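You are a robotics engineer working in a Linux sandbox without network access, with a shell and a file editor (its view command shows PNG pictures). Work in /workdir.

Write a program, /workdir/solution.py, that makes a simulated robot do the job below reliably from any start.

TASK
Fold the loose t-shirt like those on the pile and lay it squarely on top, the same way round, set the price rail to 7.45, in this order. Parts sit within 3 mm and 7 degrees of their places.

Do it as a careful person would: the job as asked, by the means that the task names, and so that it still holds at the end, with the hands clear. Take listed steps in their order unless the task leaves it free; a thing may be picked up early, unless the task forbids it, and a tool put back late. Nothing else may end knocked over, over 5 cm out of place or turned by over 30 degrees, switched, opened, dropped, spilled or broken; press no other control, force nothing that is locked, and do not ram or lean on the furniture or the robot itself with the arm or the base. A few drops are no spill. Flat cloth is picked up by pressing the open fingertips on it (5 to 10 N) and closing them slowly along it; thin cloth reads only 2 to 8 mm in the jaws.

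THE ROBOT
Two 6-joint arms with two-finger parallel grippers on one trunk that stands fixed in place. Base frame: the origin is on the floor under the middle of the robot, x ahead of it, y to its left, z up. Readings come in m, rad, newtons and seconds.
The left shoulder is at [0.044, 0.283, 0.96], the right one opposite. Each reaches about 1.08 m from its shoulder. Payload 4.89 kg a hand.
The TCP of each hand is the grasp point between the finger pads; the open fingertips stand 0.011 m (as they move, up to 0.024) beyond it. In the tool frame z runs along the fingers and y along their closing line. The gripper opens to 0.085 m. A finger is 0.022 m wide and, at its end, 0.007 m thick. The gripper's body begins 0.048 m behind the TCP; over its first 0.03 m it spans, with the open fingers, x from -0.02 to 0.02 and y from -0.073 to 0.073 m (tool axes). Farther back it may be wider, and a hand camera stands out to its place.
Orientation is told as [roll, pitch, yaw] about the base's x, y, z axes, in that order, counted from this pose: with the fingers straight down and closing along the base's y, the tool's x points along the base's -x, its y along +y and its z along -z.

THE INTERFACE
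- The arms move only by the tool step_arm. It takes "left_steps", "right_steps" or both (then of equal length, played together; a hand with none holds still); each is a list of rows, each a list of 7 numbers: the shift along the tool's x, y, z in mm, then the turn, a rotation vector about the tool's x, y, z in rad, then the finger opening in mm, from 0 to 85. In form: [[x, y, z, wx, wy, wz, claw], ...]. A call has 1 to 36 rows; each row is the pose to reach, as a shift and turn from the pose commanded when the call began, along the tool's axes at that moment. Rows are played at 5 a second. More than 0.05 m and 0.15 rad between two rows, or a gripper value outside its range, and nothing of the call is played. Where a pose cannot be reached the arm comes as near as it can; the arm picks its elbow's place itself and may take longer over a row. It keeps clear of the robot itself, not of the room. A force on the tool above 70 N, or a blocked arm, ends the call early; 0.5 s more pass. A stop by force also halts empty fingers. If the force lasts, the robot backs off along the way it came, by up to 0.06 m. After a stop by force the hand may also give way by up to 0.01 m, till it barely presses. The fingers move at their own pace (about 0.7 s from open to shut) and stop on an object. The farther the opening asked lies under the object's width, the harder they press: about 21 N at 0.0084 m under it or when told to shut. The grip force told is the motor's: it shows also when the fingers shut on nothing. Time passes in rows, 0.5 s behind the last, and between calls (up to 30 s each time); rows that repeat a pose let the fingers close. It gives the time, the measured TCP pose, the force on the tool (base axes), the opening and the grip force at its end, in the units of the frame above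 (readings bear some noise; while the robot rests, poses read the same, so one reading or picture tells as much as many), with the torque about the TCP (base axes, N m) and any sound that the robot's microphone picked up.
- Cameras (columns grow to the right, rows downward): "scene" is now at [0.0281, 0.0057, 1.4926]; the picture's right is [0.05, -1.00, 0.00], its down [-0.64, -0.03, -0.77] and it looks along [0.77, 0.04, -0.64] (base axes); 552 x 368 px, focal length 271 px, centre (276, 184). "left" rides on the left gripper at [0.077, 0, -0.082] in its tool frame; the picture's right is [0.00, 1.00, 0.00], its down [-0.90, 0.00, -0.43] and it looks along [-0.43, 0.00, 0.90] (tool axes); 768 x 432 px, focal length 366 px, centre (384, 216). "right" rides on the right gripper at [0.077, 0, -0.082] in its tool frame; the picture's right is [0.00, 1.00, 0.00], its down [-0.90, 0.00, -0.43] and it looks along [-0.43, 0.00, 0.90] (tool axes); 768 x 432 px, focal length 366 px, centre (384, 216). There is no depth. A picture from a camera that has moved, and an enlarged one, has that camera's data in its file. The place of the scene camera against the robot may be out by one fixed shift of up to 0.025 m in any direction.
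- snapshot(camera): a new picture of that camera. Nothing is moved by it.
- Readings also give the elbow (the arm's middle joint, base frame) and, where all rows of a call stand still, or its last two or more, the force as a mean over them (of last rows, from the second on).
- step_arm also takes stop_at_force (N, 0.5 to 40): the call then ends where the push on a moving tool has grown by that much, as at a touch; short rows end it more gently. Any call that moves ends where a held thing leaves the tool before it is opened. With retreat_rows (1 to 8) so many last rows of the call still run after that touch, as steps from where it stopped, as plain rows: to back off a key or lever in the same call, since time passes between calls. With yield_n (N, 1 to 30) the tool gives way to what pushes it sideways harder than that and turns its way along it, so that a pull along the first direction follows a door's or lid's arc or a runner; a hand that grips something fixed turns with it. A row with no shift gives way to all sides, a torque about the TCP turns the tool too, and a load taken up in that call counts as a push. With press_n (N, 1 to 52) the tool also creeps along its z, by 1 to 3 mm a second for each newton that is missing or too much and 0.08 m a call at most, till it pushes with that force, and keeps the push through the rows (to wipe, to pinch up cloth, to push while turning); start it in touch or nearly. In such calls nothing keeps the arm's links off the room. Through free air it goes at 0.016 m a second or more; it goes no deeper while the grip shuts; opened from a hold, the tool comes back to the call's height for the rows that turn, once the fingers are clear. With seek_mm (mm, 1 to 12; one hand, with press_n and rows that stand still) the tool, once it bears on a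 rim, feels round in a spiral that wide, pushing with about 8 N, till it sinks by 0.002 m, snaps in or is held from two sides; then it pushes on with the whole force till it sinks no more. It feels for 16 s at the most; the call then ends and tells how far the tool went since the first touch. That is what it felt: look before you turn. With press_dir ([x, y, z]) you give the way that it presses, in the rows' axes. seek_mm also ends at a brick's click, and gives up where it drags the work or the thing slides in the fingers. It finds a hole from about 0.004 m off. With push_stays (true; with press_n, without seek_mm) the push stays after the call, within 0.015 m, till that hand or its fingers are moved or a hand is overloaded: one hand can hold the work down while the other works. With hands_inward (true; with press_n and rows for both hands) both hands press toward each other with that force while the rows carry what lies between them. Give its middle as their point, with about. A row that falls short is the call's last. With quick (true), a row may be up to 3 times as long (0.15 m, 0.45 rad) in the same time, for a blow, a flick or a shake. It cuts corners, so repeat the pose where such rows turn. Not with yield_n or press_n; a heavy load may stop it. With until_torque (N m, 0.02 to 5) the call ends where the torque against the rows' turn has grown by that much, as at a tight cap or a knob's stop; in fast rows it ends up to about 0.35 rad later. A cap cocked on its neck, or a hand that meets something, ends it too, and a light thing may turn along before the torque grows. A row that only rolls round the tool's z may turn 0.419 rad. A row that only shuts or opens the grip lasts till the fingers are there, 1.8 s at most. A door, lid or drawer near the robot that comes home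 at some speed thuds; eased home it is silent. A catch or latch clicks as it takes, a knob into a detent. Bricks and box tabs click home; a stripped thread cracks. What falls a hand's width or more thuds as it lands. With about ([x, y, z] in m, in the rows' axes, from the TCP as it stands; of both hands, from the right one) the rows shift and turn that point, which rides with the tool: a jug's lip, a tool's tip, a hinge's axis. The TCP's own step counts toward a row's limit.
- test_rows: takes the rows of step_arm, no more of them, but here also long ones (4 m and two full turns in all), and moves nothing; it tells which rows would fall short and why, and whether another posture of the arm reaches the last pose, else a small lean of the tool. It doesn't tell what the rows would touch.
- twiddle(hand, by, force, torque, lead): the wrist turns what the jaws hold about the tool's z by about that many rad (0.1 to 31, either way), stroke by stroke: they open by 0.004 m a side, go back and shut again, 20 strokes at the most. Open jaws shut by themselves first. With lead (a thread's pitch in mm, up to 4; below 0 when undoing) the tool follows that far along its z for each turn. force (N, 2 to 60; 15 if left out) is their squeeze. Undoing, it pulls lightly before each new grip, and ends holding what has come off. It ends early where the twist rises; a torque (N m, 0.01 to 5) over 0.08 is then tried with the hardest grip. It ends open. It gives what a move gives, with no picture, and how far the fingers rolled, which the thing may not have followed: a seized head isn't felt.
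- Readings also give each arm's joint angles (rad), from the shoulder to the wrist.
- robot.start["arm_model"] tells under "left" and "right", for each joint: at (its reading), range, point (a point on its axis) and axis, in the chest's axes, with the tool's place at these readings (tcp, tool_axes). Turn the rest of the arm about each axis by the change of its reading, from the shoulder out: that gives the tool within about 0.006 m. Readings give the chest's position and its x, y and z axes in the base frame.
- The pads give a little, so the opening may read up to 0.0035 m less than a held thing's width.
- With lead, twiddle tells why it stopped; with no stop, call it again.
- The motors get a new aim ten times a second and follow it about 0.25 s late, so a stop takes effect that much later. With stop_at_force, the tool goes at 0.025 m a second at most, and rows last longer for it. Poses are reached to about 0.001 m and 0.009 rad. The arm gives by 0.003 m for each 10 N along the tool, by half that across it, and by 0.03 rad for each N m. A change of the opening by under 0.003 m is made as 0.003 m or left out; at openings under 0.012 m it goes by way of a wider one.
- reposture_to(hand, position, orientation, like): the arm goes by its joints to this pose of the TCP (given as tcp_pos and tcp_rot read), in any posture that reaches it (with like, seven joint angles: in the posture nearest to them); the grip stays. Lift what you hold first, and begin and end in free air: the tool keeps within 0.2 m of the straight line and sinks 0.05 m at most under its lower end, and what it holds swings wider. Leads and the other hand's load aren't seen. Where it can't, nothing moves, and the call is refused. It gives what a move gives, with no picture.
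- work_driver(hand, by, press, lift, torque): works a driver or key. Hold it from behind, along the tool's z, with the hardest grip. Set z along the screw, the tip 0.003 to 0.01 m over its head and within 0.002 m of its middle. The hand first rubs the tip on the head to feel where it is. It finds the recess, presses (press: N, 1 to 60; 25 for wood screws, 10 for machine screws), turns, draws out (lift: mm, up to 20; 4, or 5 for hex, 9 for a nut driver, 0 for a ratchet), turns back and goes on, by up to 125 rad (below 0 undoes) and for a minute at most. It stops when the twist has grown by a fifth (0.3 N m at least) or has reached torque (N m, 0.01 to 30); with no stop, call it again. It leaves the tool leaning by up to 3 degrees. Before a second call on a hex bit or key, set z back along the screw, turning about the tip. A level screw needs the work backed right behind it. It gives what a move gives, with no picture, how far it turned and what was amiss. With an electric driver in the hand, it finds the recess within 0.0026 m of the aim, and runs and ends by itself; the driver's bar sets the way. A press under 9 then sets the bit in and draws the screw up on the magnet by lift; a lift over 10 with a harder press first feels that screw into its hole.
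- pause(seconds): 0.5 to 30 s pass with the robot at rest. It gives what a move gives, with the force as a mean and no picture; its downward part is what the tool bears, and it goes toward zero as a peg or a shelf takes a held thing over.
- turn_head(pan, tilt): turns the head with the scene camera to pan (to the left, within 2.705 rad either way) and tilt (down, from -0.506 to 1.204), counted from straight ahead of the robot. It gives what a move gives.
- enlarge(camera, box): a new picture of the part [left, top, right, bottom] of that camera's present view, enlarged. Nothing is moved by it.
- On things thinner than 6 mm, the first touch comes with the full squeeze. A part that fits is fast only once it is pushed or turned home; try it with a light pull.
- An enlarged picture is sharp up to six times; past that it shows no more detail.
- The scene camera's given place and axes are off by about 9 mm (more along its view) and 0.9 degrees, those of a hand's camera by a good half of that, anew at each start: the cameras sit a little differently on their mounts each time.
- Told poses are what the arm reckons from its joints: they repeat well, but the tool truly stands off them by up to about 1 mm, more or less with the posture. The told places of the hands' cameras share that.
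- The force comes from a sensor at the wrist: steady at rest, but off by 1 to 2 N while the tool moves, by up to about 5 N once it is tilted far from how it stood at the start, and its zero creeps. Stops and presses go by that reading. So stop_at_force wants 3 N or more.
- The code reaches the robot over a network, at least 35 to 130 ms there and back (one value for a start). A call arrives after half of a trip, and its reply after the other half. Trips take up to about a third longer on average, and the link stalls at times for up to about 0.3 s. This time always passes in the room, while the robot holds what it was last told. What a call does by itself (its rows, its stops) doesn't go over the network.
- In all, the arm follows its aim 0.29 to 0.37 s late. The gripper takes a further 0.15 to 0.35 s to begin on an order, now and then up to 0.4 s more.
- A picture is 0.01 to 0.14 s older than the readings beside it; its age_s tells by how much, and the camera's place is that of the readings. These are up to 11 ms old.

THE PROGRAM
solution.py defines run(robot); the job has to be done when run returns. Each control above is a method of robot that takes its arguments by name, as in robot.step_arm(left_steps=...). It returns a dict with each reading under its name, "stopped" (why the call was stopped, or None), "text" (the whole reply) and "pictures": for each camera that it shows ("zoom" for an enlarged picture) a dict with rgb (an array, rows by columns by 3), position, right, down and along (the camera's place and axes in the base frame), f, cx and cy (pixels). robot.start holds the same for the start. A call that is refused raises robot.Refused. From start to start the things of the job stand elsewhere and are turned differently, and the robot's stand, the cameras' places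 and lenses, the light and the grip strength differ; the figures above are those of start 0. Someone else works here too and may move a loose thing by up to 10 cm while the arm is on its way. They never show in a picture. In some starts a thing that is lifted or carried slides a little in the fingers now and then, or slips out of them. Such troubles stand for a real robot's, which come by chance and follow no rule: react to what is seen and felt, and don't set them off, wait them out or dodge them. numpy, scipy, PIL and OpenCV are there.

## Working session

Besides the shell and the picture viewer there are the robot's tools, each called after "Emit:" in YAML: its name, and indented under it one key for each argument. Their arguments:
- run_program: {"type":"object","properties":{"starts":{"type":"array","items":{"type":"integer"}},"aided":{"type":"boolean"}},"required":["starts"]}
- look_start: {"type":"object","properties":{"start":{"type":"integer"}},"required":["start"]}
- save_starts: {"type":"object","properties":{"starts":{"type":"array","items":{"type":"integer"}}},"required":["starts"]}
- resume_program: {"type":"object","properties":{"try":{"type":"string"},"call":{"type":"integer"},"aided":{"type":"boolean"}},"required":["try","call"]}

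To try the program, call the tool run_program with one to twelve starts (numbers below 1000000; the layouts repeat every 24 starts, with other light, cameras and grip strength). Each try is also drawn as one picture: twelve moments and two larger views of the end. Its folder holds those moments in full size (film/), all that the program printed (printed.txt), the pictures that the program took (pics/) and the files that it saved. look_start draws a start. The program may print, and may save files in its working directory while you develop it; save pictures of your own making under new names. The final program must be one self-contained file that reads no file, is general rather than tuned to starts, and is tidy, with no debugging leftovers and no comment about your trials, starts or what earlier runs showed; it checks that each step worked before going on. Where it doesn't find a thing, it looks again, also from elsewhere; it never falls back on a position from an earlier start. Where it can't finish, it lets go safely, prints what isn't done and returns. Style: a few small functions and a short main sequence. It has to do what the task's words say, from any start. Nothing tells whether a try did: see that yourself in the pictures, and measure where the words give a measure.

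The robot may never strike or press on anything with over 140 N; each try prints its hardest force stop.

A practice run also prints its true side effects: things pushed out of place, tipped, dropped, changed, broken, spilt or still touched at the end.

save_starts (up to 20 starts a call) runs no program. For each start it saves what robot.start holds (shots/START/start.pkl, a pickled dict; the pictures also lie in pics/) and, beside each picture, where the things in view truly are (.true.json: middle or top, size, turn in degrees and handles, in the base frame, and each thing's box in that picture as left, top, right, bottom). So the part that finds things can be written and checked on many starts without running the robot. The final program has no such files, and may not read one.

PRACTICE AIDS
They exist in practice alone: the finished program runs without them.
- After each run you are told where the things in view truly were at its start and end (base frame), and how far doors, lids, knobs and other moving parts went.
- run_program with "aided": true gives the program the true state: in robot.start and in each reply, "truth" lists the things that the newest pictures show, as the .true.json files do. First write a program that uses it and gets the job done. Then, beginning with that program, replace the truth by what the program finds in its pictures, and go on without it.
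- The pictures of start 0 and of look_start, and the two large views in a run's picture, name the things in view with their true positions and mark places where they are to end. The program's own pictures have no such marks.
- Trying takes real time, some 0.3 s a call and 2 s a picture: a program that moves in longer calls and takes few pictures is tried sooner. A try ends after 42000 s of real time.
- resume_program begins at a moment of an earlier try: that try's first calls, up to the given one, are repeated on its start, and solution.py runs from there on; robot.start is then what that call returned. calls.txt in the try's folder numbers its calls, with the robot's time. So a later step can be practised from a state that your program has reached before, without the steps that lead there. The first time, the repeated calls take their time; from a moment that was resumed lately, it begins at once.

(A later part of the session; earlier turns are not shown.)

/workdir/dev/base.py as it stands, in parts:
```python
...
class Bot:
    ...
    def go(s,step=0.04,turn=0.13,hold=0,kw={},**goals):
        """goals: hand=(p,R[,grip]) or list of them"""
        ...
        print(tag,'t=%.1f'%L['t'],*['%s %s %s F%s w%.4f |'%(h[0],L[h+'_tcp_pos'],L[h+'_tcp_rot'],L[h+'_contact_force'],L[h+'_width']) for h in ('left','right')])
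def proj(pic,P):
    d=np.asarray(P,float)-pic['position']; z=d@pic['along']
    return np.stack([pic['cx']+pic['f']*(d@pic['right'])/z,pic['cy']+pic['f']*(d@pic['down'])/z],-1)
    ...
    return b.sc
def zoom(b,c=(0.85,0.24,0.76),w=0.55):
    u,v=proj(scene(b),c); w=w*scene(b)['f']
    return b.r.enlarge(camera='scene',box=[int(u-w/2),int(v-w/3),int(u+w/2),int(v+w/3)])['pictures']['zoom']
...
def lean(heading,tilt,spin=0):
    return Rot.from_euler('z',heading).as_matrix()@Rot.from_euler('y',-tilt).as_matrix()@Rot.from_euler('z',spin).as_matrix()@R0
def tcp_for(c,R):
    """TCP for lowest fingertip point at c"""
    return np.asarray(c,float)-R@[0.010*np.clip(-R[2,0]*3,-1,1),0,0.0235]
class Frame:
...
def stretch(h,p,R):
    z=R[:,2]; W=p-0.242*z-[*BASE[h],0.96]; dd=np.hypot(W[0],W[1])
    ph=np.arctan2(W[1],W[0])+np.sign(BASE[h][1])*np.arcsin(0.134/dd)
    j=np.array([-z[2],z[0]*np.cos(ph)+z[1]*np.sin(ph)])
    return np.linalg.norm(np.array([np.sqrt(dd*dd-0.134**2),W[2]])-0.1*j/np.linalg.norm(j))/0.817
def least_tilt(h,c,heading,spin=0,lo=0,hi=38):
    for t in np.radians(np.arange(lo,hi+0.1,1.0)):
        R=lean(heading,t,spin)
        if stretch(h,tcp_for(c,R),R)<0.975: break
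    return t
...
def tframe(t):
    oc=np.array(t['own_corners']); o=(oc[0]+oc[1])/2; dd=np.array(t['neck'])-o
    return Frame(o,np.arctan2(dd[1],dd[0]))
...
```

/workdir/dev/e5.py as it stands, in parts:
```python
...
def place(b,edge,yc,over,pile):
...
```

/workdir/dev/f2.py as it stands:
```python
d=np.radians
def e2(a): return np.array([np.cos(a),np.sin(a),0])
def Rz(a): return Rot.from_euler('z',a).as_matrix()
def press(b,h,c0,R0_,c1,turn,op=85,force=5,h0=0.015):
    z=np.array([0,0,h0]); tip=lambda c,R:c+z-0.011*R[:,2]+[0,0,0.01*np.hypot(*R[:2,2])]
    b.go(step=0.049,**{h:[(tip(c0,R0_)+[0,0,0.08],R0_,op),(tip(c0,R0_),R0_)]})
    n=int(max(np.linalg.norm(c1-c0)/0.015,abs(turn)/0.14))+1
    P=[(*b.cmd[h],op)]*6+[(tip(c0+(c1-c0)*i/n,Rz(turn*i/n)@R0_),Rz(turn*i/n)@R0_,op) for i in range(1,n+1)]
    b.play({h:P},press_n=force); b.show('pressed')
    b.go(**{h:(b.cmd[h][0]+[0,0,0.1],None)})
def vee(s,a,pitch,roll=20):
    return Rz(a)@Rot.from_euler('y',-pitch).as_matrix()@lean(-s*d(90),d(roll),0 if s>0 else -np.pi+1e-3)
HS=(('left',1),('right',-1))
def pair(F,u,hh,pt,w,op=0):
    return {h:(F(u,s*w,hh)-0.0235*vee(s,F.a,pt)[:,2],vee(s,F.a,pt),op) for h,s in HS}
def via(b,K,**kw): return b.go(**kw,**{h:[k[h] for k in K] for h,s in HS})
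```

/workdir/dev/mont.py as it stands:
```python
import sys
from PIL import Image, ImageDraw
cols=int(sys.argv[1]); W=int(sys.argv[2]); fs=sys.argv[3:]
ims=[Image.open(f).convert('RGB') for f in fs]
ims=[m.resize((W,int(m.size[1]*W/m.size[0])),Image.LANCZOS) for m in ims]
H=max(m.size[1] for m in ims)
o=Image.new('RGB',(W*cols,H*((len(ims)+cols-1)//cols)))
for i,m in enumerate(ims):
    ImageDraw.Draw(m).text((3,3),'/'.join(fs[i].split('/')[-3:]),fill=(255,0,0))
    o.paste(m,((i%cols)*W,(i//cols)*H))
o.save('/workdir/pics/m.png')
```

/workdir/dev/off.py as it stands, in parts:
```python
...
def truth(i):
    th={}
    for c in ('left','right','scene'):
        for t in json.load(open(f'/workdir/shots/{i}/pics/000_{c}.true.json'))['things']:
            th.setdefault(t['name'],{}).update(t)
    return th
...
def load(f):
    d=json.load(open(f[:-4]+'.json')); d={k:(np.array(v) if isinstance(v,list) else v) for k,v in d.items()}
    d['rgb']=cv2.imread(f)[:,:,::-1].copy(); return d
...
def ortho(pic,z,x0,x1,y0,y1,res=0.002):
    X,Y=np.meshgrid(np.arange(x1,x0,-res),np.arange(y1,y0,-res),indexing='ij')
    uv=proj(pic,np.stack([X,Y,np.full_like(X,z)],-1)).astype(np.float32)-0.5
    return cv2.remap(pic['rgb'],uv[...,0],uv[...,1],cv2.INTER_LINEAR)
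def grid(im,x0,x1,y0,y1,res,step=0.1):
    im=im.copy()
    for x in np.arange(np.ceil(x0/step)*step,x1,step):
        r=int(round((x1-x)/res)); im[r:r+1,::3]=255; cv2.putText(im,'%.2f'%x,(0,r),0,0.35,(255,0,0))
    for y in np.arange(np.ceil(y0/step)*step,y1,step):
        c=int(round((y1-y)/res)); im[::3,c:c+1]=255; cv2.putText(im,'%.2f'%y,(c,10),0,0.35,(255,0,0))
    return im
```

```bash
cd /workdir; ls -la runs/016_start3/ | head; python3 dev/mont.py 3 600 $(ls runs/016_start3/pics/*.png | grep -v 000_)
```

```text
total 11884
drwxr-xr-x  4 agent agent     4096 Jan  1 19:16 .
drwxr-xr-x 46 agent agent     4096 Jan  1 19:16 ..
-rw-r--r--  1 agent agent      401 Jan  1  1970 calls.txt
drwxr-xr-x  2 agent agent     4096 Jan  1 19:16 film
-rw-r--r--  1 agent agent  1318366 Jan  1  1970 film.png
-rw-r--r--  1 agent agent 10812653 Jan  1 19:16 log.pkl
drwxr-xr-x  2 agent agent     4096 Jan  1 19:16 pics
-rw-r--r--  1 agent agent       12 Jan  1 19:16 printed.txt
-rw-r--r--  1 agent agent     9360 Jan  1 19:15 solution.py
```

View /workdir/pics/m.png

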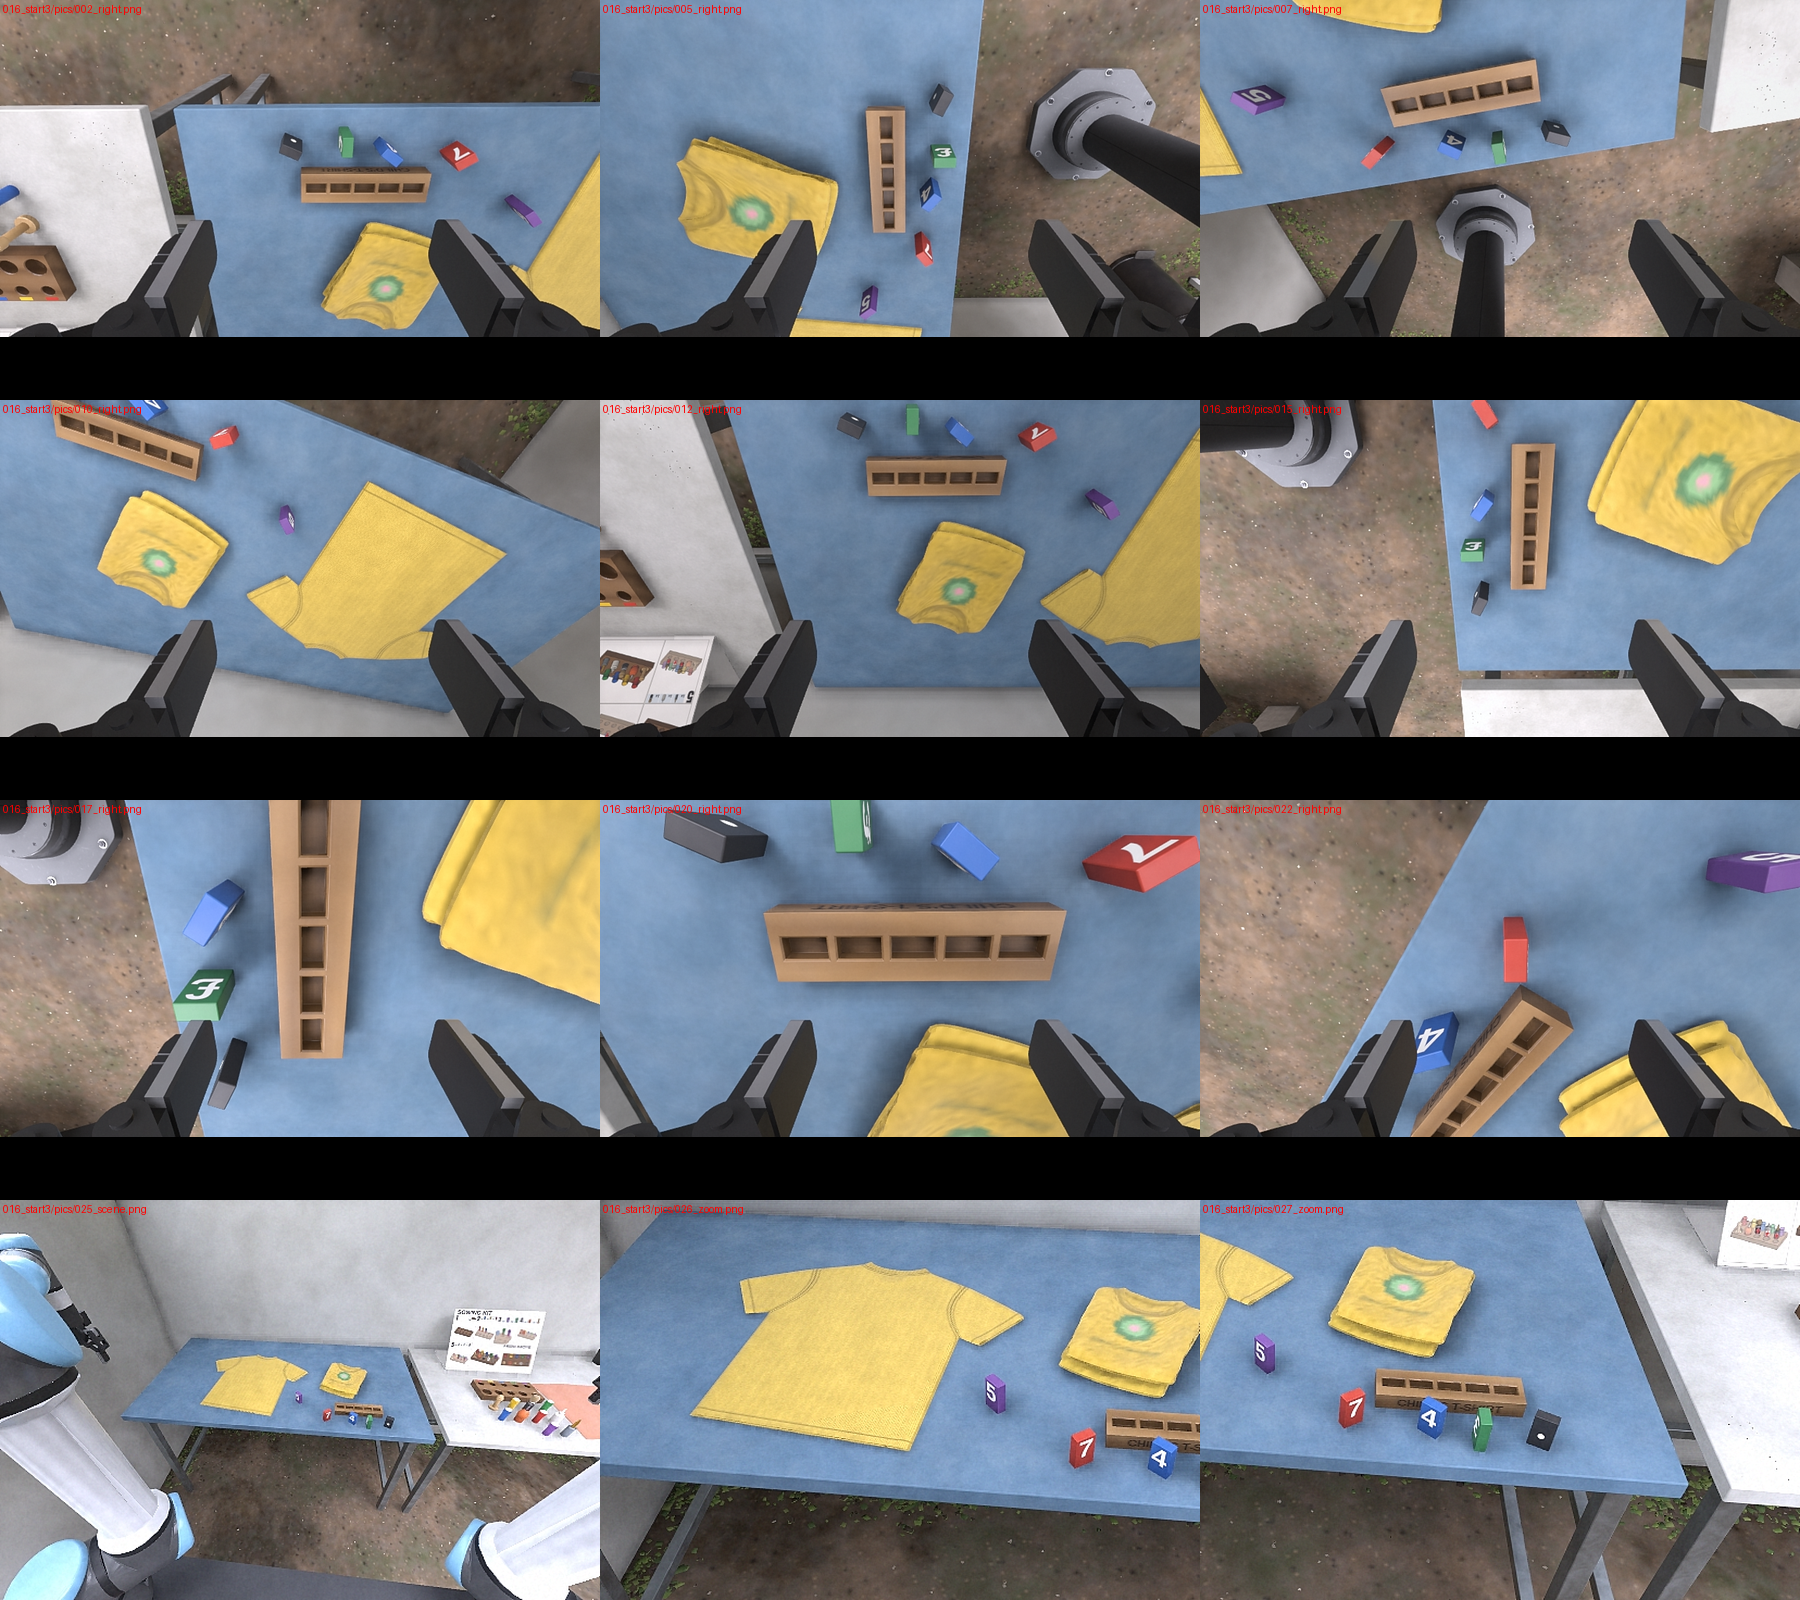

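```bash
cd /workdir; cat > dev/data.py <<'E'
import pickle,glob,numpy as np,cv2,sys
sys.path.insert(0,'/workdir/dev')
from off import *
def logs(i):
    f=sorted(glob.glob(f'/workdir/runs/01[67]_start{i}/log.pkl'))[-1]
    L={l['tag']:l for l in pickle.load(open(f,'rb'))}
    for l in L.values():
        for k in ('position','right','down','along'): l['pic'][k]=np.array(l['pic'][k],float)
    return L
def things(L):
    T={}
    for l in L.values():
        for t in l['truth']:
            n=t['name']
            if 'folded' in n: n='top' if t['centre'][2]>0.76 else 'bottom'
            T[n]=t
    return T
E
python3 - <<'E'
import sys; sys.path.insert(0,'dev')
from data import *
L=logs(3); o=[]
print({k:(v if k!='rgb' else v.shape) for k,v in L['v1']['pic'].items()}, L['v1']['pose'])
for tag in ('v1','v6','v3','v2','zr','v5'):
    im=ortho(L[tag]['pic'],0.74,0.6,1.2,-0.55,0.15,0.0013).astype(np.float32)
    g=np.log(im.sum(2)+10); h=cv2.GaussianBlur(g,(0,0),1.5)-cv2.GaussianBlur(g,(0,0),8)
    o.append(np.clip(128+h*4000,0,255).astype(np.uint8))
cv2.imwrite('pics/m.png',np.vstack([np.hstack(o[:3]),np.hstack(o[3:])]))
for i in range(12):
    T=things(logs(i)); print(i,[(T[k]['centre'],T[k]['yaw']) for k in ('top','bottom') if k in T])
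E
```

```text
{'position': array([ 0.5433, -0.2499,  1.1614]), 'right': array([2.0e-04, 1.0e+00, 1.4e-03]), 'down': array([ 9.022e-01, -8.000e-04,  4.313e-01]), 'along': array([ 0.4313,  0.0012, -0.9022]), 'f': 365.5, 'cx': 384.0, 'cy': 216.0, 'age_s': 0.104, 'rgb': (432, 768, 3)} {'left': (array([0.5492, 0.6803, 1.0996]), array([[-9.99998000e-01,  1.99999767e-03, -1.99999833e-06],
       [ 1.99999867e-03,  9.99997500e-01, -9.99997833e-04],
       [ 0.00000000e+00, -9.99999833e-04, -9.99999500e-01]])), 'right': (array([ 0.6205, -0.2493,  1.08  ]), array([[-1.,  0.,  0.],
       [ 0.,  1.,  0.],
       [ 0.,  0., -1.]]))}
0 [([0.948, -0.196, 0.771], -59.0), ([0.944, -0.198, 0.75], -61.0)]
1 [([0.959, -0.079, 0.771], -85.0), ([0.96, -0.074, 0.75], -88.0)]
2 [([1.01, -0.226, 0.771], -92.0), ([1.008, -0.225, 0.75], -95.0)]
3 [([0.98, -0.108, 0.771], -108.0), ([0.978, -0.103, 0.75], -111.0)]
4 [([0.916, -0.211, 0.771], -95.0), ([0.914, -0.212, 0.75], -98.0)]
5 [([0.948, -0.249, 0.771], -83.0), ([0.948, -0.241, 0.75], -86.0)]
6 [([0.968, -0.291, 0.771], -89.0), ([0.966, -0.288, 0.75], -92.0)]
7 [([0.922, -0.1, 0.771], -93.0), ([0.92, -0.1, 0.75], -96.0)]
8 [([0.915, -0.29, 0.771], -75.0), ([0.914, -0.281, 0.75], -78.0)]
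9 [([0.946, -0.123, 0.771], -89.0), ([0.945, -0.12, 0.75], -91.0)]
10 [([0.955, -0.144, 0.771], -66.0), ([0.952, -0.143, 0.75], -68.0)]
11 [([0.92, -0.183, 0.771], -67.0), ([0.918, -0.181, 0.75], -70.0)]
```

View /workdir/pics/m.png

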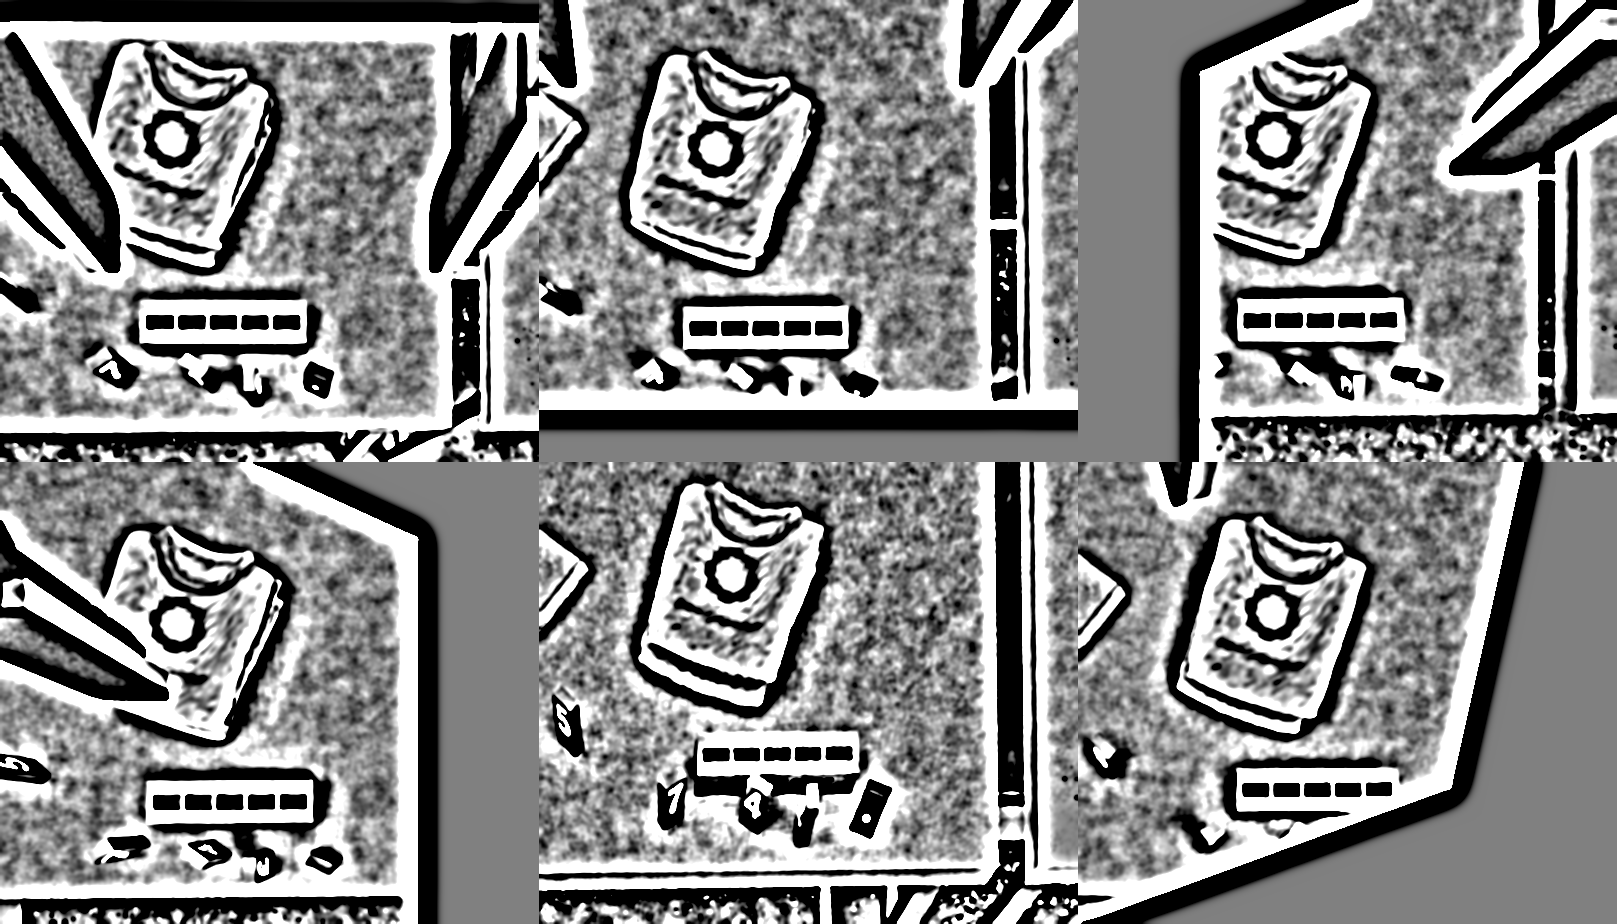

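```bash
cd /workdir; python3 - <<'E'
import sys; sys.path.insert(0,'dev')
from data import *
import collections
np.set_printoptions(precision=2,suppress=True,linewidth=200)
S=collections.defaultdict(list)
def chroma(c): c=np.log(np.asarray(c,float)+4); return np.array([c[0]-c[1],c[2]-c[1],c.mean()])
for i in range(12):
    L=logs(i); T=things(L)
    for tag in ('v1','v6','zr'):
        p=L[tag]['pic']
        tab=np.median(ortho(p,0.74,0.85,1.1,-0.45,0.0).reshape(-1,3)[ortho(p,0.74,0.85,1.1,-0.45,0.0).reshape(-1,3)@[-1,0,1]>8],0); t0=chroma(tab)
        S['table '+tag].append(t0)
        if tag=='zr': continue
        for n,t in T.items():
            if 'tile' in n: c=np.array(t['centre'])+[0,0,0.0]; 
            elif n=='price rail': c=np.array(t['centre'])+[0.018,0,0.013]
            elif n=='top': c=np.array(t['centre'])+[-0.07,0,0.01]
            else: continue
            if 'tile' in n: c[2]=0.788
            u,v=proj(p,c).astype(int)
            if 3<u<765 and 3<v<280: S[n].append(chroma(np.median(p['rgb'][v-1:v+2,u-1:u+2].reshape(-1,3),0))-t0)
for n,v in S.items(): print(n,np.percentile(v,[0,10,50,90,100],axis=0).T.reshape(-1))
E
```

```text
table v1 [-0.23 -0.21 -0.18 -0.1  -0.09  0.06  0.07  0.13  0.19  0.2   4.71  4.74  4.91  4.96  4.97]
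price rail [ 0.28  0.41  0.44  0.46  0.47 -0.54 -0.5  -0.48 -0.44 -0.14 -0.2  -0.1   0.    0.09  0.14]
green pound tile [-0.31 -0.3  -0.25 -0.13  0.01 -0.55 -0.53 -0.5  -0.34  0.01 -0.25 -0.2  -0.06 -0.01  0.01]
red seven tile [ 0.78  0.88  0.96  1.07  1.3  -0.33 -0.32 -0.26 -0.24 -0.07 -0.89 -0.56 -0.06  0.07  0.13]
black point tile [ 0.01  0.2   0.22  0.24  0.24 -0.16 -0.15 -0.12 -0.1  -0.01 -0.61 -0.59 -0.41 -0.31 -0.01]
blue four tile [-0.37 -0.25 -0.14  0.    0.01  0.02  0.03  0.28  0.34  0.42 -0.68 -0.45  0.04  0.13  0.15]
purple five tile [ 0.01  0.02  0.51  0.54  0.56 -0.01  0.02  0.33  0.37  0.38 -0.57 -0.18  0.08  0.14  0.17]
table v6 [-0.23 -0.21 -0.18 -0.11 -0.09  0.07  0.07  0.13  0.19  0.19  4.68  4.72  4.85  4.98  4.98]
top [ 0.33  0.34  0.36  0.39  0.4  -0.97 -0.95 -0.87 -0.82 -0.78 -0.01  0.04  0.07  0.15  0.16]
table zr [-0.25 -0.22 -0.18 -0.15 -0.1   0.1   0.11  0.12  0.18  0.22  4.74  4.76  4.87  5.04  5.12]
```

```bash
cd /workdir; cat > dev/see.py <<'E'
import cv2
import numpy as np
from scipy.optimize import least_squares
from scipy.spatial.transform import Rotation

TABLE = 0.74
# Colours as (log R/G, log B/G, log brightness), counted from the table's own colour.
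COLOURS = [('table', 0, 0, 0), ('table', 0, 0, -0.5), ('cloth', 0.36, -0.87, 0.07), ('cloth', 0.45, -1.1, -0.5),
           ('wood', 0.44, -0.48, 0), ('wood', 0.6, -0.6, -0.7), ('green', -0.25, -0.5, -0.06), ('green', -0.4, -0.55, -0.7),
           ('red', 0.96, -0.26, -0.06), ('red', 1.2, -0.2, -0.7), ('blue', -0.16, 0.3, 0.04), ('blue', -0.3, 0.4, -0.6),
           ('purple', 0.5, 0.33, 0.08), ('purple', 0.55, 0.4, -0.6), ('black', 0.21, -0.12, -0.45), ('black', 0.2, -0.1, -1.2),
           ('white', 0.2, -0.13, 0.4)]


def chroma(rgb):
    c = np.log(np.asarray(rgb, np.float32) + 4)
    return np.stack([c[..., 0] - c[..., 1], c[..., 2] - c[..., 1], c.mean(-1)], -1)


class Grid:
    """A level raster over part of the table; rows run along x and columns along y."""

    def __init__(self, centre, half, cell):
        self.corner, self.cell = np.array(centre[:2]) - half, cell
        self.xy = self.corner + cell * np.moveaxis(np.indices(np.round(2 * np.ones(2) * half / cell).astype(int)), 0, -1)

    def read(self, raster, xy):
        i = ((np.asarray(xy)[..., :2] - self.corner) / self.cell).reshape(-1, 2)
        return ndimage.map_coordinates(raster.astype(np.float32), i.T, order=1, mode='nearest').reshape(np.shape(xy)[:-1])


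from scipy import ndimage
WHOLE = Grid((0.95, 0.1), np.array([0.45, 0.75]), 0.002)


class View:
    """A picture with the corrected place of its camera."""

    def __init__(self, picture, camera, fix):
        self.picture, self.camera = picture, camera
        self.centre, self.f = np.array([picture['cx'], picture['cy']]), picture['f']
        self.correct(fix)
        self.colour = chroma(cv2.GaussianBlur(picture['rgb'], (0, 0), 0.7))
        self.labels = None

    def correct(self, fix):
        axes = np.column_stack([self.picture[k] for k in ('right', 'down', 'along')])
        self.place = self.picture['position'] + axes @ fix[:3]
        self.axes = axes @ Rotation.from_rotvec(fix[3:]).as_matrix()

    def pixel(self, xy, z):
        ray = (np.concatenate([xy, np.full(np.shape(xy)[:-1] + (1,), z)], -1) - self.place) @ self.axes
        return self.centre + self.f * ray[..., :2] / np.maximum(ray[..., 2:], 1e-3)

    def point(self, pixels, z):
        ray = np.column_stack([(pixels - self.centre) / self.f, np.ones(len(pixels))]) @ self.axes.T
        return self.place[:2] + ray[:, :2] * (z - self.place[2]) / ray[:, 2:]

    def warp(self, image, grid, height=0):
        uv = (self.pixel(grid.xy, TABLE + height) - 0.5).astype(np.float32)
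        return cv2.remap(image.astype(np.float32), uv[..., 0], uv[..., 1], cv2.INTER_LINEAR)

    def classify(self):
        c = self.colour
        bluish = c[(c[..., 1] - c[..., 0] > 0.14) & (c[..., 1] - c[..., 0] < 0.5) & (c[..., 2] > 4.2)]
        c = (c - np.median(bluish[::5], 0)) * [1, 1, 0.3]
        kinds = np.array([k[1:] for k in COLOURS], np.float32) * [1, 1, 0.3]
        self.labels = np.argmax(c @ kinds.T - (kinds ** 2).sum(1) / 2, -1)

    def mask(self, name):
        if self.labels is None:
            self.classify()
        return np.array([k[0] == name for k in COLOURS])[self.labels]

    def footprint(self, name, grid, low=0, high=0):
        m = self.mask(name)
        return (self.warp(m, grid, low) > 0.5) & (self.warp(m, grid, high) > 0.5)


def mottling(view):
    """The fine pattern of the bare table top, seen from above, and where it is seen."""
    bare = cv2.erode(view.footprint('table', WHOLE).astype(np.uint8), np.ones((7, 7))).astype(np.float32)
    shade = view.warp(view.colour[..., 2], WHOLE) * bare
    fine, coarse = (cv2.GaussianBlur(shade, (0, 0), s) / (cv2.GaussianBlur(bare, (0, 0), s) + 1e-6) for s in (1, 5))
    return np.clip(fine - coarse, -0.02, 0.02) * bare, bare


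def same_spots(a, b, reach, size=48):
    """Pairs of table points at which two rasters of mottling show the same patch."""
    (pattern_a, bare_a), (pattern_b, bare_b) = a, b
    pairs = []
    for i in range(reach, pattern_a.shape[0] - size - reach, size // 2):
        for j in range(reach, pattern_a.shape[1] - size - reach, size // 2):
            patch = np.s_[i:i + size, j:j + size]
            if (bare_a[patch] * bare_b[patch]).mean() < 0.6:
                continue
            score = cv2.matchTemplate(pattern_b[i - reach:i + size + reach, j - reach:j + size + reach],
                                      pattern_a[patch], cv2.TM_CCOEFF_NORMED)
            p, q = np.unravel_index(score.argmax(), score.shape)
            if score[p, q] > 0.5 and 0 < p < 2 * reach and 0 < q < 2 * reach:
                peak = [(s[0] - s[2]) / (2 * (s[0] - 2 * s[1] + s[2])) for s in (score[p - 1:p + 2, q], score[p, q - 1:q + 2])]
                here = WHOLE.xy[patch][bare_a[patch] * bare_b[patch] > 0].mean(0)
                pairs.append([here, here + (np.array([p, q]) + peak - reach) * WHOLE.cell])
    return np.array(pairs).reshape(-1, 2, 2)


def calibrate(views, free=False):
    """The errors of the cameras' mounts that make all views agree on the table's mottling."""
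    spread = np.array([0.005] * 3 + [0.009] * 3 + [0.02] * 3 + [0.016] * 3+[0.02 if free else 1e-5])
    x = np.zeros(13)

    def misfit(x):
        for v in views:
            v.correct(x[:6] if v.camera == 'right' else x[6:12])
        return np.concatenate([(a.point(p, TABLE+x[12]) - b.point(q, TABLE+x[12])).ravel() / 0.001 for a, p, b, q in links] + [x / spread])

    for reach in (30, 4):
        maps, links = [mottling(v) for v in views], []
        for i, a in enumerate(views):
            for j, b in enumerate(views[:i]):
                pairs = same_spots(maps[i], maps[j], reach)
                if len(pairs) and 'right' in (a.camera, b.camera):
                    links.append((a, a.pixel(pairs[:, 0], TABLE), b, b.pixel(pairs[:, 1], TABLE)))
        for loss in ('soft_l1', 'cauchy'):
            x = least_squares(misfit, x, loss=loss, x_scale=spread).x
        r=misfit(x)[:-13]
    return x, (sum(len(l[1]) for l in links), sum(len(l[1]) for l in links if l[0].camera!=l[2].camera), np.median(abs(r)))


def box(length, width, n=12):
    return outline(np.array([[-1, -1], [1, -1], [1, 1], [-1, 1], [-1, -1]]) * [length / 2, width / 2], n)


def outline(corners, n=12):
    return np.concatenate([np.linspace(a, b, n + 2)[1:-1] for a, b in zip(corners[:-1], corners[1:])])


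def blob(mask, grid, near=None):
    lab, n = ndimage.label(ndimage.binary_opening(mask, iterations=2))
    if not n: return None
    return lab == 1 + np.argmax(np.bincount(lab.ravel())[1:])


def rect(mask, grid):
    (x, y), (a, b), t = cv2.minAreaRect((grid.xy[mask] * 1000).astype(np.float32))
    if a < b: a, b, t = b, a, t + 90
    return np.array([x, y]) / 1000, a / 1000 + grid.cell, b / 1000 + grid.cell, t
E
cat > dev/t1.py <<'E'
import sys,time; sys.path.insert(0,'dev')
from data import *
from see import *
np.set_printoptions(precision=1,suppress=True,linewidth=220)
for i in map(int,sys.argv[2:]):
    L=logs(i); T=things(L); t0=time.time()
    V=[View(L[t]['pic'],'scene' if t[0]=='z' else 'right',np.zeros(6)) for t in sys.argv[1].split(',')]
    x,info=calibrate(V); out=[]
    for tag,n,name,h in (('rail90','price rail','wood',0.026),('rail0','price rail','wood',0.026),('v1','price rail','wood',0.026),('tile','red seven tile','red',0.052),('zr','price rail','wood',0.026)):
        v=View(L[tag]['pic'],'',x[6:12] if tag=='zr' else x[:6]); g=Grid(T[n]['centre'],0.12,0.0005)
        m=v.mask(name)|(v.mask('white') if name=='red' else False)
        m=blob((v.warp(m,g,0.001)>0.5)&(v.warp(m,g,h-0.001)>0.5),g); c,a,b,t=rect(m,g)
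        out.append('%s %s %.0fx%.0f %.0f'%(tag,(c-T[n]['centre'][:2])*1000,a*1000,b*1000,(t-T[n]['yaw']+90)%180-90))
    v=View(L['zl']['pic'],'',x[6:12]); m=blob(v.footprint('cloth',WHOLE,0.002,0.002),WHOLE); P=WHOLE.xy[m]; oc=np.array(T['yellow t-shirt']['own_corners'])[:,:2]
    e=np.array([P[np.argmax(P@(c-oc.mean(0)))]-c for c in oc])*1000
    print(i,x[:6]*1000,info[:2],'%.2f %.0fs'%(info[2],time.time()-t0),*out,e.ravel().round().astype(int),sep=' | ')
E
python3 dev/t1.py v1,v2,v3,v5,v6,zl,zr 0 1 2 3 4 5 6 7 8 9 10 11
```

```text
0 | [ 1.3  0.7  4.7  6.7 -2.1 -3.4] | (976, 579) | 0.43 3s | rail90 [-0.4 -3.6] 193x53 -0 | rail0 [-0.8 -0.2] 201x52 0 | v1 [ 0.  -0.1] 201x52 -0 | tile [-0.5  0.7] 31x16 3 | zr [-0.6 -0.7] 199x53 -0 | [ 5  3  1 -8 -8  2 -8 -2]
1 | [  5.    1.6  -2.6  10.2  -4.7 -12.5] | (940, 456) | 0.48 3s | rail90 [0.6 2.8] 196x54 -0 | rail0 [-1.2  0.1] 200x50 0 | v1 [0.6 0.5] 201x53 0 | tile [-0.6  0.7] 30x16 0 | zr [0.5 0. ] 199x53 -0 | [  2   6   5  -5 -12   4 -11  -2]
2 | [ 3.3  1.5  5.   8.1 -2.4  1.5] | (961, 562) | 0.30 3s | rail90 [-1.1 -3.2] 193x53 0 | rail0 [0.3 0.1] 200x51 0 | v1 [0.5 0.1] 201x51 0 | tile [-0.6  0.9] 30x16 1 | zr [ 0.3 -0.4] 199x52 0 | [  1   9   2  -8 -10   2  -6   1]
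3 | [-7.8  2.4  4.1  0.9 -9.9  1.1] | (953, 517) | 0.41 3s | rail90 [-0.2 -5.2] 190x53 0 | rail0 [ 0.5 -0.2] 201x51 0 | v1 [1.  0.8] 200x52 0 | tile [0.2 0.5] 30x16 -0 | zr [ 0.9 -0.5] 199x52 0 | [  3   7   3  -4 -12   4  -7   3]
4 | [ 2.1  2.5  5.4  9.6  2.7 -0.6] | (1011, 580) | 0.33 2s | rail90 [ 0.4 -4.3] 191x53 0 | rail0 [0.4 1. ] 202x53 -0 | v1 [0.6 0.6] 202x52 0 | tile [-1.  -0.1] 31x16 -0 | zr [ 0.7 -0.1] 199x53 -0 | [ 1  7  2 -8 -9  1 -9 -1]
5 | [-2.8 -0.3 -1.5  2.4 -5.1  6.6] | (990, 583) | 0.49 3s | rail90 [-0.1 -1.7] 196x53 0 | rail0 [ 0.1 -0.1] 201x51 -0 | v1 [ 0.9 -0.9] 201x51 -0 | tile [-0.6  0.9] 31x16 -1 | zr [ 0.5 -0.9] 199x52 -0 | [ 2  7  6 -4 -8  3 -6  0]
6 | [  3.5   5.9 -11.8  -3.2   6.   -2.3] | (1113, 647) | 0.43 3s | rail90 [ 0.  -3.2] 194x52 0 | rail0 [-0.  0.] 200x51 0 | v1 [ 0.4 -0.2] 201x51 0 | tile [-0.2 -0.6] 31x16 0 | zr [ 0.6 -0.8] 199x52 -0 | [  4   7   7  -3 -10   0  -8   0]
7 | [-1.8  4.6  1.5 -3.5  1.6  1.1] | (998, 540) | 0.46 3s | rail90 [-0.9 -5. ] 189x53 0 | rail0 [0.2 0.4] 200x52 0 | v1 [0.9 0.7] 200x51 0 | tile [0.4 1.2] 31x17 1 | zr [0.7 0.9] 200x52 -0 | [ 2  8  8 -5 -8  1 -8 -1]
8 | [-5.   1.3  2.7 11.1 -0.8  4.6] | (1147, 669) | 0.35 3s | rail90 [ 0.5 -4.5] 193x52 0 | rail0 [ 1.4 -1. ] 201x51 -1 | v1 [ 1.6 -1.2] 200x50 -0 | tile [ 0.5 -1.1] 31x16 2 | zr [ 1.  -1.2] 199x52 0 | [ 5  3  2 -8 -7 -2 -7 -3]
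9 | [-1.   0.2  4.2 -6.1 -2.5 -4.3] | (1090, 601) | 0.28 3s | rail90 [-0.2 -4.9] 191x53 -0 | rail0 [1.1 0.2] 201x51 -1 | v1 [ 0.7 -0.2] 200x51 -0 | tile [-0.4 -0.8] 30x16 -1 | zr [-0.2 -0.3] 199x52 -0 | [ 2  7  6 -4 -8  1 -8 -1]
10 | [  3.8   0.3  10.4   3.    6.  -17.4] | (871, 507) | 0.28 3s | rail90 [ 0.9 -5.4] 190x53 0 | rail0 [1. 0.] 200x52 0 | v1 [0.8 0.3] 200x52 0 | tile [0.1 0.1] 31x16 -0 | zr [1.2 0. ] 200x53 0 | [ 4  7  6 -6 -8  4 -6  2]
11 | [-3.2  1.6 -1.5  5.4 -1.3  2.2] | (1005, 602) | 0.43 3s | rail90 [ 1.  -2.1] 196x53 0 | rail0 [ 1.3 -0.1] 201x52 -0 | v1 [1.4 0.1] 201x52 -0 | tile [0.9 0.3] 30x16 1 | zr [ 1.2 -0.4] 199x53 0 | [ 2  9  3 -8 -8  1 -7 -2]
```

```bash
cd /workdir; cat dev/kin.py | head -60; cat > dev/t2.py <<'E'
import sys; sys.path.insert(0,'dev')
exec(open('dev/base.py').read()); exec(open('dev/f2.py').read())
G=Frame([0.92,-0.09],d(12))
for pt in (50,65,75,85,95):
    k=pair(G,0.11,0.042+0.245,d(pt),0.068); print(pt,[(k[h][0].round(3),round(stretch(h,*k[h][:2]),3)) for h in k])
for roll in (12,20):
  print('roll',roll)
  for a in (-30,-15,0,15,30,45):
    row=[]
    for y in np.arange(0.15,-0.36,-0.05):
        best=0
        for x in np.arange(0.6,1.1,0.005):
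            G=Frame([x,y],d(a)); ok=False
            for pt in (60,75):
                if all(stretch(h,G(0.11,s*0.07,0.042+0.22)-0.0235*vee(s,G.a,d(pt),roll)[:,2],vee(s,G.a,d(pt),roll))<0.98 for h,s in HS): ok=True
            if ok: best=x
        row.append('%.2f'%best)
    print(a,*row)
E
python3 dev/t2.py
```

```text
import pickle,numpy as np
from scipy.spatial.transform import Rotation as Rot
from scipy.optimize import least_squares
M=pickle.load(open('/workdir/shots/0/start.pkl','rb'))['arm_model']
R0=np.diag([-1.,1.,-1.])
J=[0,1,3,4,5,6]
def rot(roll=0,pitch=0,yaw=0): return Rot.from_euler('xyz',[roll,pitch,yaw]).as_matrix()@R0
def fk(h,q,pts=False):
    m=M[h]; R=np.eye(3); t=np.zeros(3); P=[]
    for j,a in zip(J,q):
        p=np.array(m['point'][j]); P.append(R@p+t+[0,0,.96])
        r=Rot.from_rotvec(np.array(m['axis'][j])*(a-m['at'][j])).as_matrix()
        t=R@(p-r@p)+t; R=R@r
    out=R@m['tcp']+t+[0,0,.96], R@np.array(m['tool_axes']).T
    return (*out,P) if pts else out
def ik(h,p,R,q0=None):
    m=M[h]; q0=np.array(m['at'])[J] if q0 is None else q0
    lo,hi=np.array(m['range'])[J].T
    def f(q):
        a,b=fk(h,q); return np.r_[a-p,0.25*Rot.from_matrix(R.T@b).as_rotvec()]
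    s=least_squares(f,np.clip(q0,lo+1e-4,hi-1e-4),bounds=(lo,hi)); return s.x,np.linalg.norm(s.fun)
def lean(heading,tilt,spin=0):
    return Rot.from_euler('z',heading).as_matrix()@Rot.from_euler('y',-tilt).as_matrix()@Rot.from_euler('z',spin).as_matrix()@R0
if __name__=='__main__':
    np.set_printoptions(precision=2,suppress=True)
    d=np.radians
    for h,p,hd,t in [('right',(.65,.39,.76),55,35),('right',(.65,.39,.76),45,45),('right',(.65,.39,.76),0,45),('right',(.65,.39,.76),90,45),('right',(.65,.45,.76),55,45),('right',(.65,.47,.76),55,50),('right',(.65,.25,.76),0,0),
        ('left',(1.0,-.03,.76),-25,45),('left',(1.02,-.01,.76),-25,45),('left',(1.0,.0,.76),-25,30),('left',(1.09,.56,.76),20,45),
        ('right',(.59,.25,.75),0,90),('right',(.59,.25,.75),0,70),('right',(.59,.33,.75),0,90),('right',(.59,.15,.75),0,90),
        ('right',(1.12,-.2,1.0),0,70),('right',(1.10,-.2,1.0),0,60),('right',(.82,.15,.77),90,20),('right',(.82,.25,.77),90,30),('right',(.82,.25,.77),45,35),('right',(.4,.15,.77),90,20)]:
        q,e=ik(h,np.array(p),lean(d(hd),d(t))); print(h,p,hd,t,q,'err %.3f'%e)
50 [(array([0.995, 0.004, 1.041]), np.float64(0.952)), (array([ 1.027, -0.145,  1.041]), np.float64(0.937))]
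65 [(array([0.992, 0.003, 1.036]), np.float64(0.931)), (array([ 1.024, -0.146,  1.036]), np.float64(0.908))]
75 [(array([0.991, 0.003, 1.033]), np.float64(0.932)), (array([ 1.023, -0.146,  1.033]), np.float64(0.906))]
85 [(array([0.99 , 0.003, 1.029]), np.float64(0.944)), (array([ 1.022, -0.146,  1.029]), np.float64(0.918))]
95 [(array([0.99 , 0.003, 1.025]), np.float64(0.966)), (array([ 1.022, -0.146,  1.025]), np.float64(0.944))]
roll 12
-30 0.92 0.95 0.94 0.93 0.91 0.89 0.86 0.83 0.80 0.76 0.71
-15 0.92 0.95 0.97 0.96 0.94 0.92 0.89 0.86 0.82 0.78 0.73
0 0.91 0.94 0.96 0.98 0.96 0.94 0.91 0.88 0.84 0.79 0.74
15 0.89 0.92 0.94 0.96 0.97 0.95 0.92 0.88 0.84 0.80 0.74
30 0.86 0.89 0.91 0.93 0.94 0.95 0.92 0.88 0.84 0.79 0.73
45 0.82 0.85 0.87 0.89 0.90 0.92 0.91 0.87 0.82 0.77 0.70
roll 20
-30 0.94 0.93 0.92 0.91 0.89 0.87 0.85 0.82 0.79 0.75 0.71
-15 0.94 0.96 0.97 0.95 0.93 0.91 0.89 0.86 0.83 0.79 0.75
0 0.92 0.95 0.97 0.99 0.97 0.95 0.92 0.89 0.85 0.81 0.77
15 0.89 0.91 0.93 0.95 0.97 0.96 0.94 0.90 0.87 0.83 0.78
30 0.85 0.87 0.89 0.91 0.92 0.93 0.94 0.91 0.87 0.82 0.77
45 0.80 0.83 0.85 0.87 0.88 0.90 0.91 0.90 0.86 0.81 0.75
```

```bash
cd /workdir; cat > dev/e11.py <<'E'
import re
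def test(b,K):
    a={}
    for h in K[0]:
        p0,r0=b.cmd[h]
        a[h+'_steps']=[[*map(float,r0.T@(k[h][0]-p0)*1000),*map(float,Rot.from_matrix(r0.T@k[h][1]).as_rotvec()),40.] for k in K]
    return b.r.test_rows(**a)['text']
def run(robot):
    b=Bot(robot); first=True
    b.go(step=0.049,left=([0.7,0.6,1.0],lean(d(10),d(10))),right=([0.6,0.0,0.95],lean(d(10),d(30))))
    cuff=np.array([-0.52,0.854]); gl=np.array([0.340,0.259])*0.7+np.array([0.249,0.204])*0.3-cuff*0.010; gr=np.array([0.011,0.1565])
    for a in (0,15,30):
      for y in (0.33,0.28,0.23):
        S=Frame((0,0),d(a)); S=Frame(np.array([0.63,y])-S(0,0.1665)[:2],d(a)); out=[]
        for tr in (20,35,48):
            cl=S(*gl); t0=least_tilt('left',cl,S.a+d(31)); t1=least_tilt('left',S(gl[0],-0.07),S.a-d(31)); K=[]
            for th,up in [(0,0.08)]+[(t,0) for t in np.linspace(0,np.pi,7)]:
                k={}
                for h,g in (('left',gl),('right',gr)):
                    dd=g[1]-0.092; R=lean(S.a+d(31)*np.cos(th),t0+(t1-t0)*th/np.pi) if h=='left' else lean(S.a,d(tr))
                    k[h]=(tcp_for(S(g[0],0.092+dd*np.cos(th),0.85*dd*np.sin(th)+0.002+up),R),R)
                K.append(k)
            t=test(b,K)
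            if first: print(t); first=False
            out.append('%d:%.2f %s'%(tr,stretch('right',*K[1]['right']),re.sub(r'\s+',' ',t)[:70]))
        print(a,y,*out,sep=' | ')
E
cat dev/base.py dev/f2.py dev/e11.py > solution.py
python3 - <<'E'
import sys; sys.path.insert(0,'dev')
from data import *
from see import *
exec(open('dev/base.py').read().replace('def proj','def proj_').replace('def zoom','def zoom_'))
o=[]
for i in range(12):
    L=logs(i); v=View(L['v2']['pic'],'',np.zeros(6)); m=v.footprint('table',WHOLE); m=ndimage.binary_opening(m,iterations=3)
    o.append([round(float(WHOLE.xy[np.argmax(m[:,j]),j,0]),3) for j in (200,300,400)])
print(o)
o=[]
for i in range(24):
    S=tframe(truth(i)['yellow t-shirt']); o.append(int(np.degrees(least_tilt('left',S(0.318,-0.234),S.a-np.radians(31),hi=60))))
print(o)
ims=[cv2.resize(logs(i)['zr']['pic']['rgb'][150:330,:],None,fx=1.5,fy=1.5) for i in (10,8,5,1)]
cv2.imwrite('pics/m.png',np.vstack([np.hstack(ims[:2]),np.hstack(ims[2:])])[:,:,::-1])
E
```

```text
[[0.596, 0.596, 0.598], [0.602, 0.602, 0.604], [0.6, 0.598, 0.598], [0.638, 0.636, 0.634], [0.602, 0.6, 0.6], [0.596, 0.594, 0.592], [0.61, 0.612, 0.612], [0.6, 0.6, 0.636], [0.594, 0.592, 0.59], [0.596, 0.596, 0.598], [0.652, 0.656, 0.658], [0.596, 0.596, 0.596]]
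[23, 21, 32, 29, 24, 25, 20, 16, 22, 7, 17, 18, 25, 31, 29, 16, 16, 13, 16, 33, 23, 18, 35, 24]
```

Emit:
run_program:
  starts: [0]
  aided: true

```text
start 0: the program ran to its end; ended at 6 s after 28 calls; force stops 0; side effects: none; picture: runs/017_start0/film.png
truly, at the start (base frame, m): yellow t-shirt middle [0.864, 0.236, 0.742], its own corners (two of the hem, then the upper outer ends) [[0.639, 0.061, 0.742], [0.627, 0.394, 0.742], [0.97, 0.492, 0.743], [0.988, -0.012, 0.743]], the middle of its top edge [1.067, 0.243, 0.742], 100% lying open; price rail middle [0.727, -0.258, 0.753], turned -89.0 degrees; green pound tile middle [0.725, -0.429, 0.766], turned 48.0 degrees; red seven tile middle [0.65, -0.094, 0.766], turned -138.0 degrees; black point tile middle [0.646, -0.343, 0.766], turned -120.0 degrees; blue four tile middle [0.689, 0.025, 0.766], turned 173.0 degrees; purple five tile middle [0.644, -0.275, 0.766], turned 133.0 degrees
truly, at the end (base frame, m): yellow t-shirt middle [0.864, 0.236, 0.742], its own corners (two of the hem, then the upper outer ends) [[0.639, 0.061, 0.742], [0.627, 0.394, 0.742], [0.97, 0.492, 0.743], [0.988, -0.012, 0.743]], the middle of its top edge [1.067, 0.243, 0.742], 100% lying open; price rail middle [0.727, -0.258, 0.753], turned -89.0 degrees; green pound tile middle [0.725, -0.429, 0.766], turned 48.0 degrees; red seven tile middle [0.65, -0.094, 0.766], turned -138.0 degrees; black point tile middle [0.646, -0.343, 0.766], turned -120.0 degrees; blue four tile middle [0.689, 0.025, 0.766], turned 173.0 degrees; purple five tile middle [0.644, -0.275, 0.766], turned 133.0 degrees; folded yellow t-shirt middle [0.948, -0.196, 0.771], turned -59.0 degrees; folded yellow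 t-shirt middle [0.944, -0.198, 0.75], turned -61.0 degrees
left hand would fall short: row 1, 2 (row 1: the arm would meet the other arm; short by 0.025 m and 0.035 rad; another posture of the arm reaches the last pose)
0 | 0.33 | 20:0.96 left hand would fall short: row 1, 2 (row 1: the arm would meet the ot | 35:0.93 left hand would fall short: row 1, 2, 6, 7, 8 (row 1: the arm would me | 48:0.92 left hand would fall short: row 1, 2 (row 1: the arm would meet the ot
0 | 0.28 | 20:0.91 left hand would fall short: row 1, 2 (row 1: the arm would meet the ot | 35:0.88 left hand would fall short: row 1, 2 (row 1: the arm would meet the ot | 48:0.86 left hand would fall short: row 1, 2 (row 1: the arm would meet the ot
0 | 0.23 | 20:0.86 every row is in reach | 35:0.83 left hand would fall short: row 1, 2, 3 (row 1: the arm would meet the | 48:0.81 left hand would fall short: row 1, 2 (row 1: the arm would meet the ot
15 | 0.33 | 20:0.95 every row is in reach | 35:0.90 left hand would fall short: row 1 (row 1: the arm would meet the other | 48:0.88 every row is in reach
15 | 0.28 | 20:0.90 every row is in reach | 35:0.85 every row is in reach | 48:0.83 every row is in reach
15 | 0.23 | 20:0.85 every row is in reach | 35:0.80 every row is in reach | 48:0.78 every row is in reach
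30 | 0.33 | 20:0.94 every row is in reach | 35:0.89 every row is in reach | 48:0.86 every row is in reach
30 | 0.28 | 20:0.89 every row is in reach | 35:0.84 every row is in reach | 48:0.81 every row is in reach
30 | 0.23 | 20:0.84 every row is in reach | 35:0.79 every row is in reach | 48:0.76 every row is in reach
```

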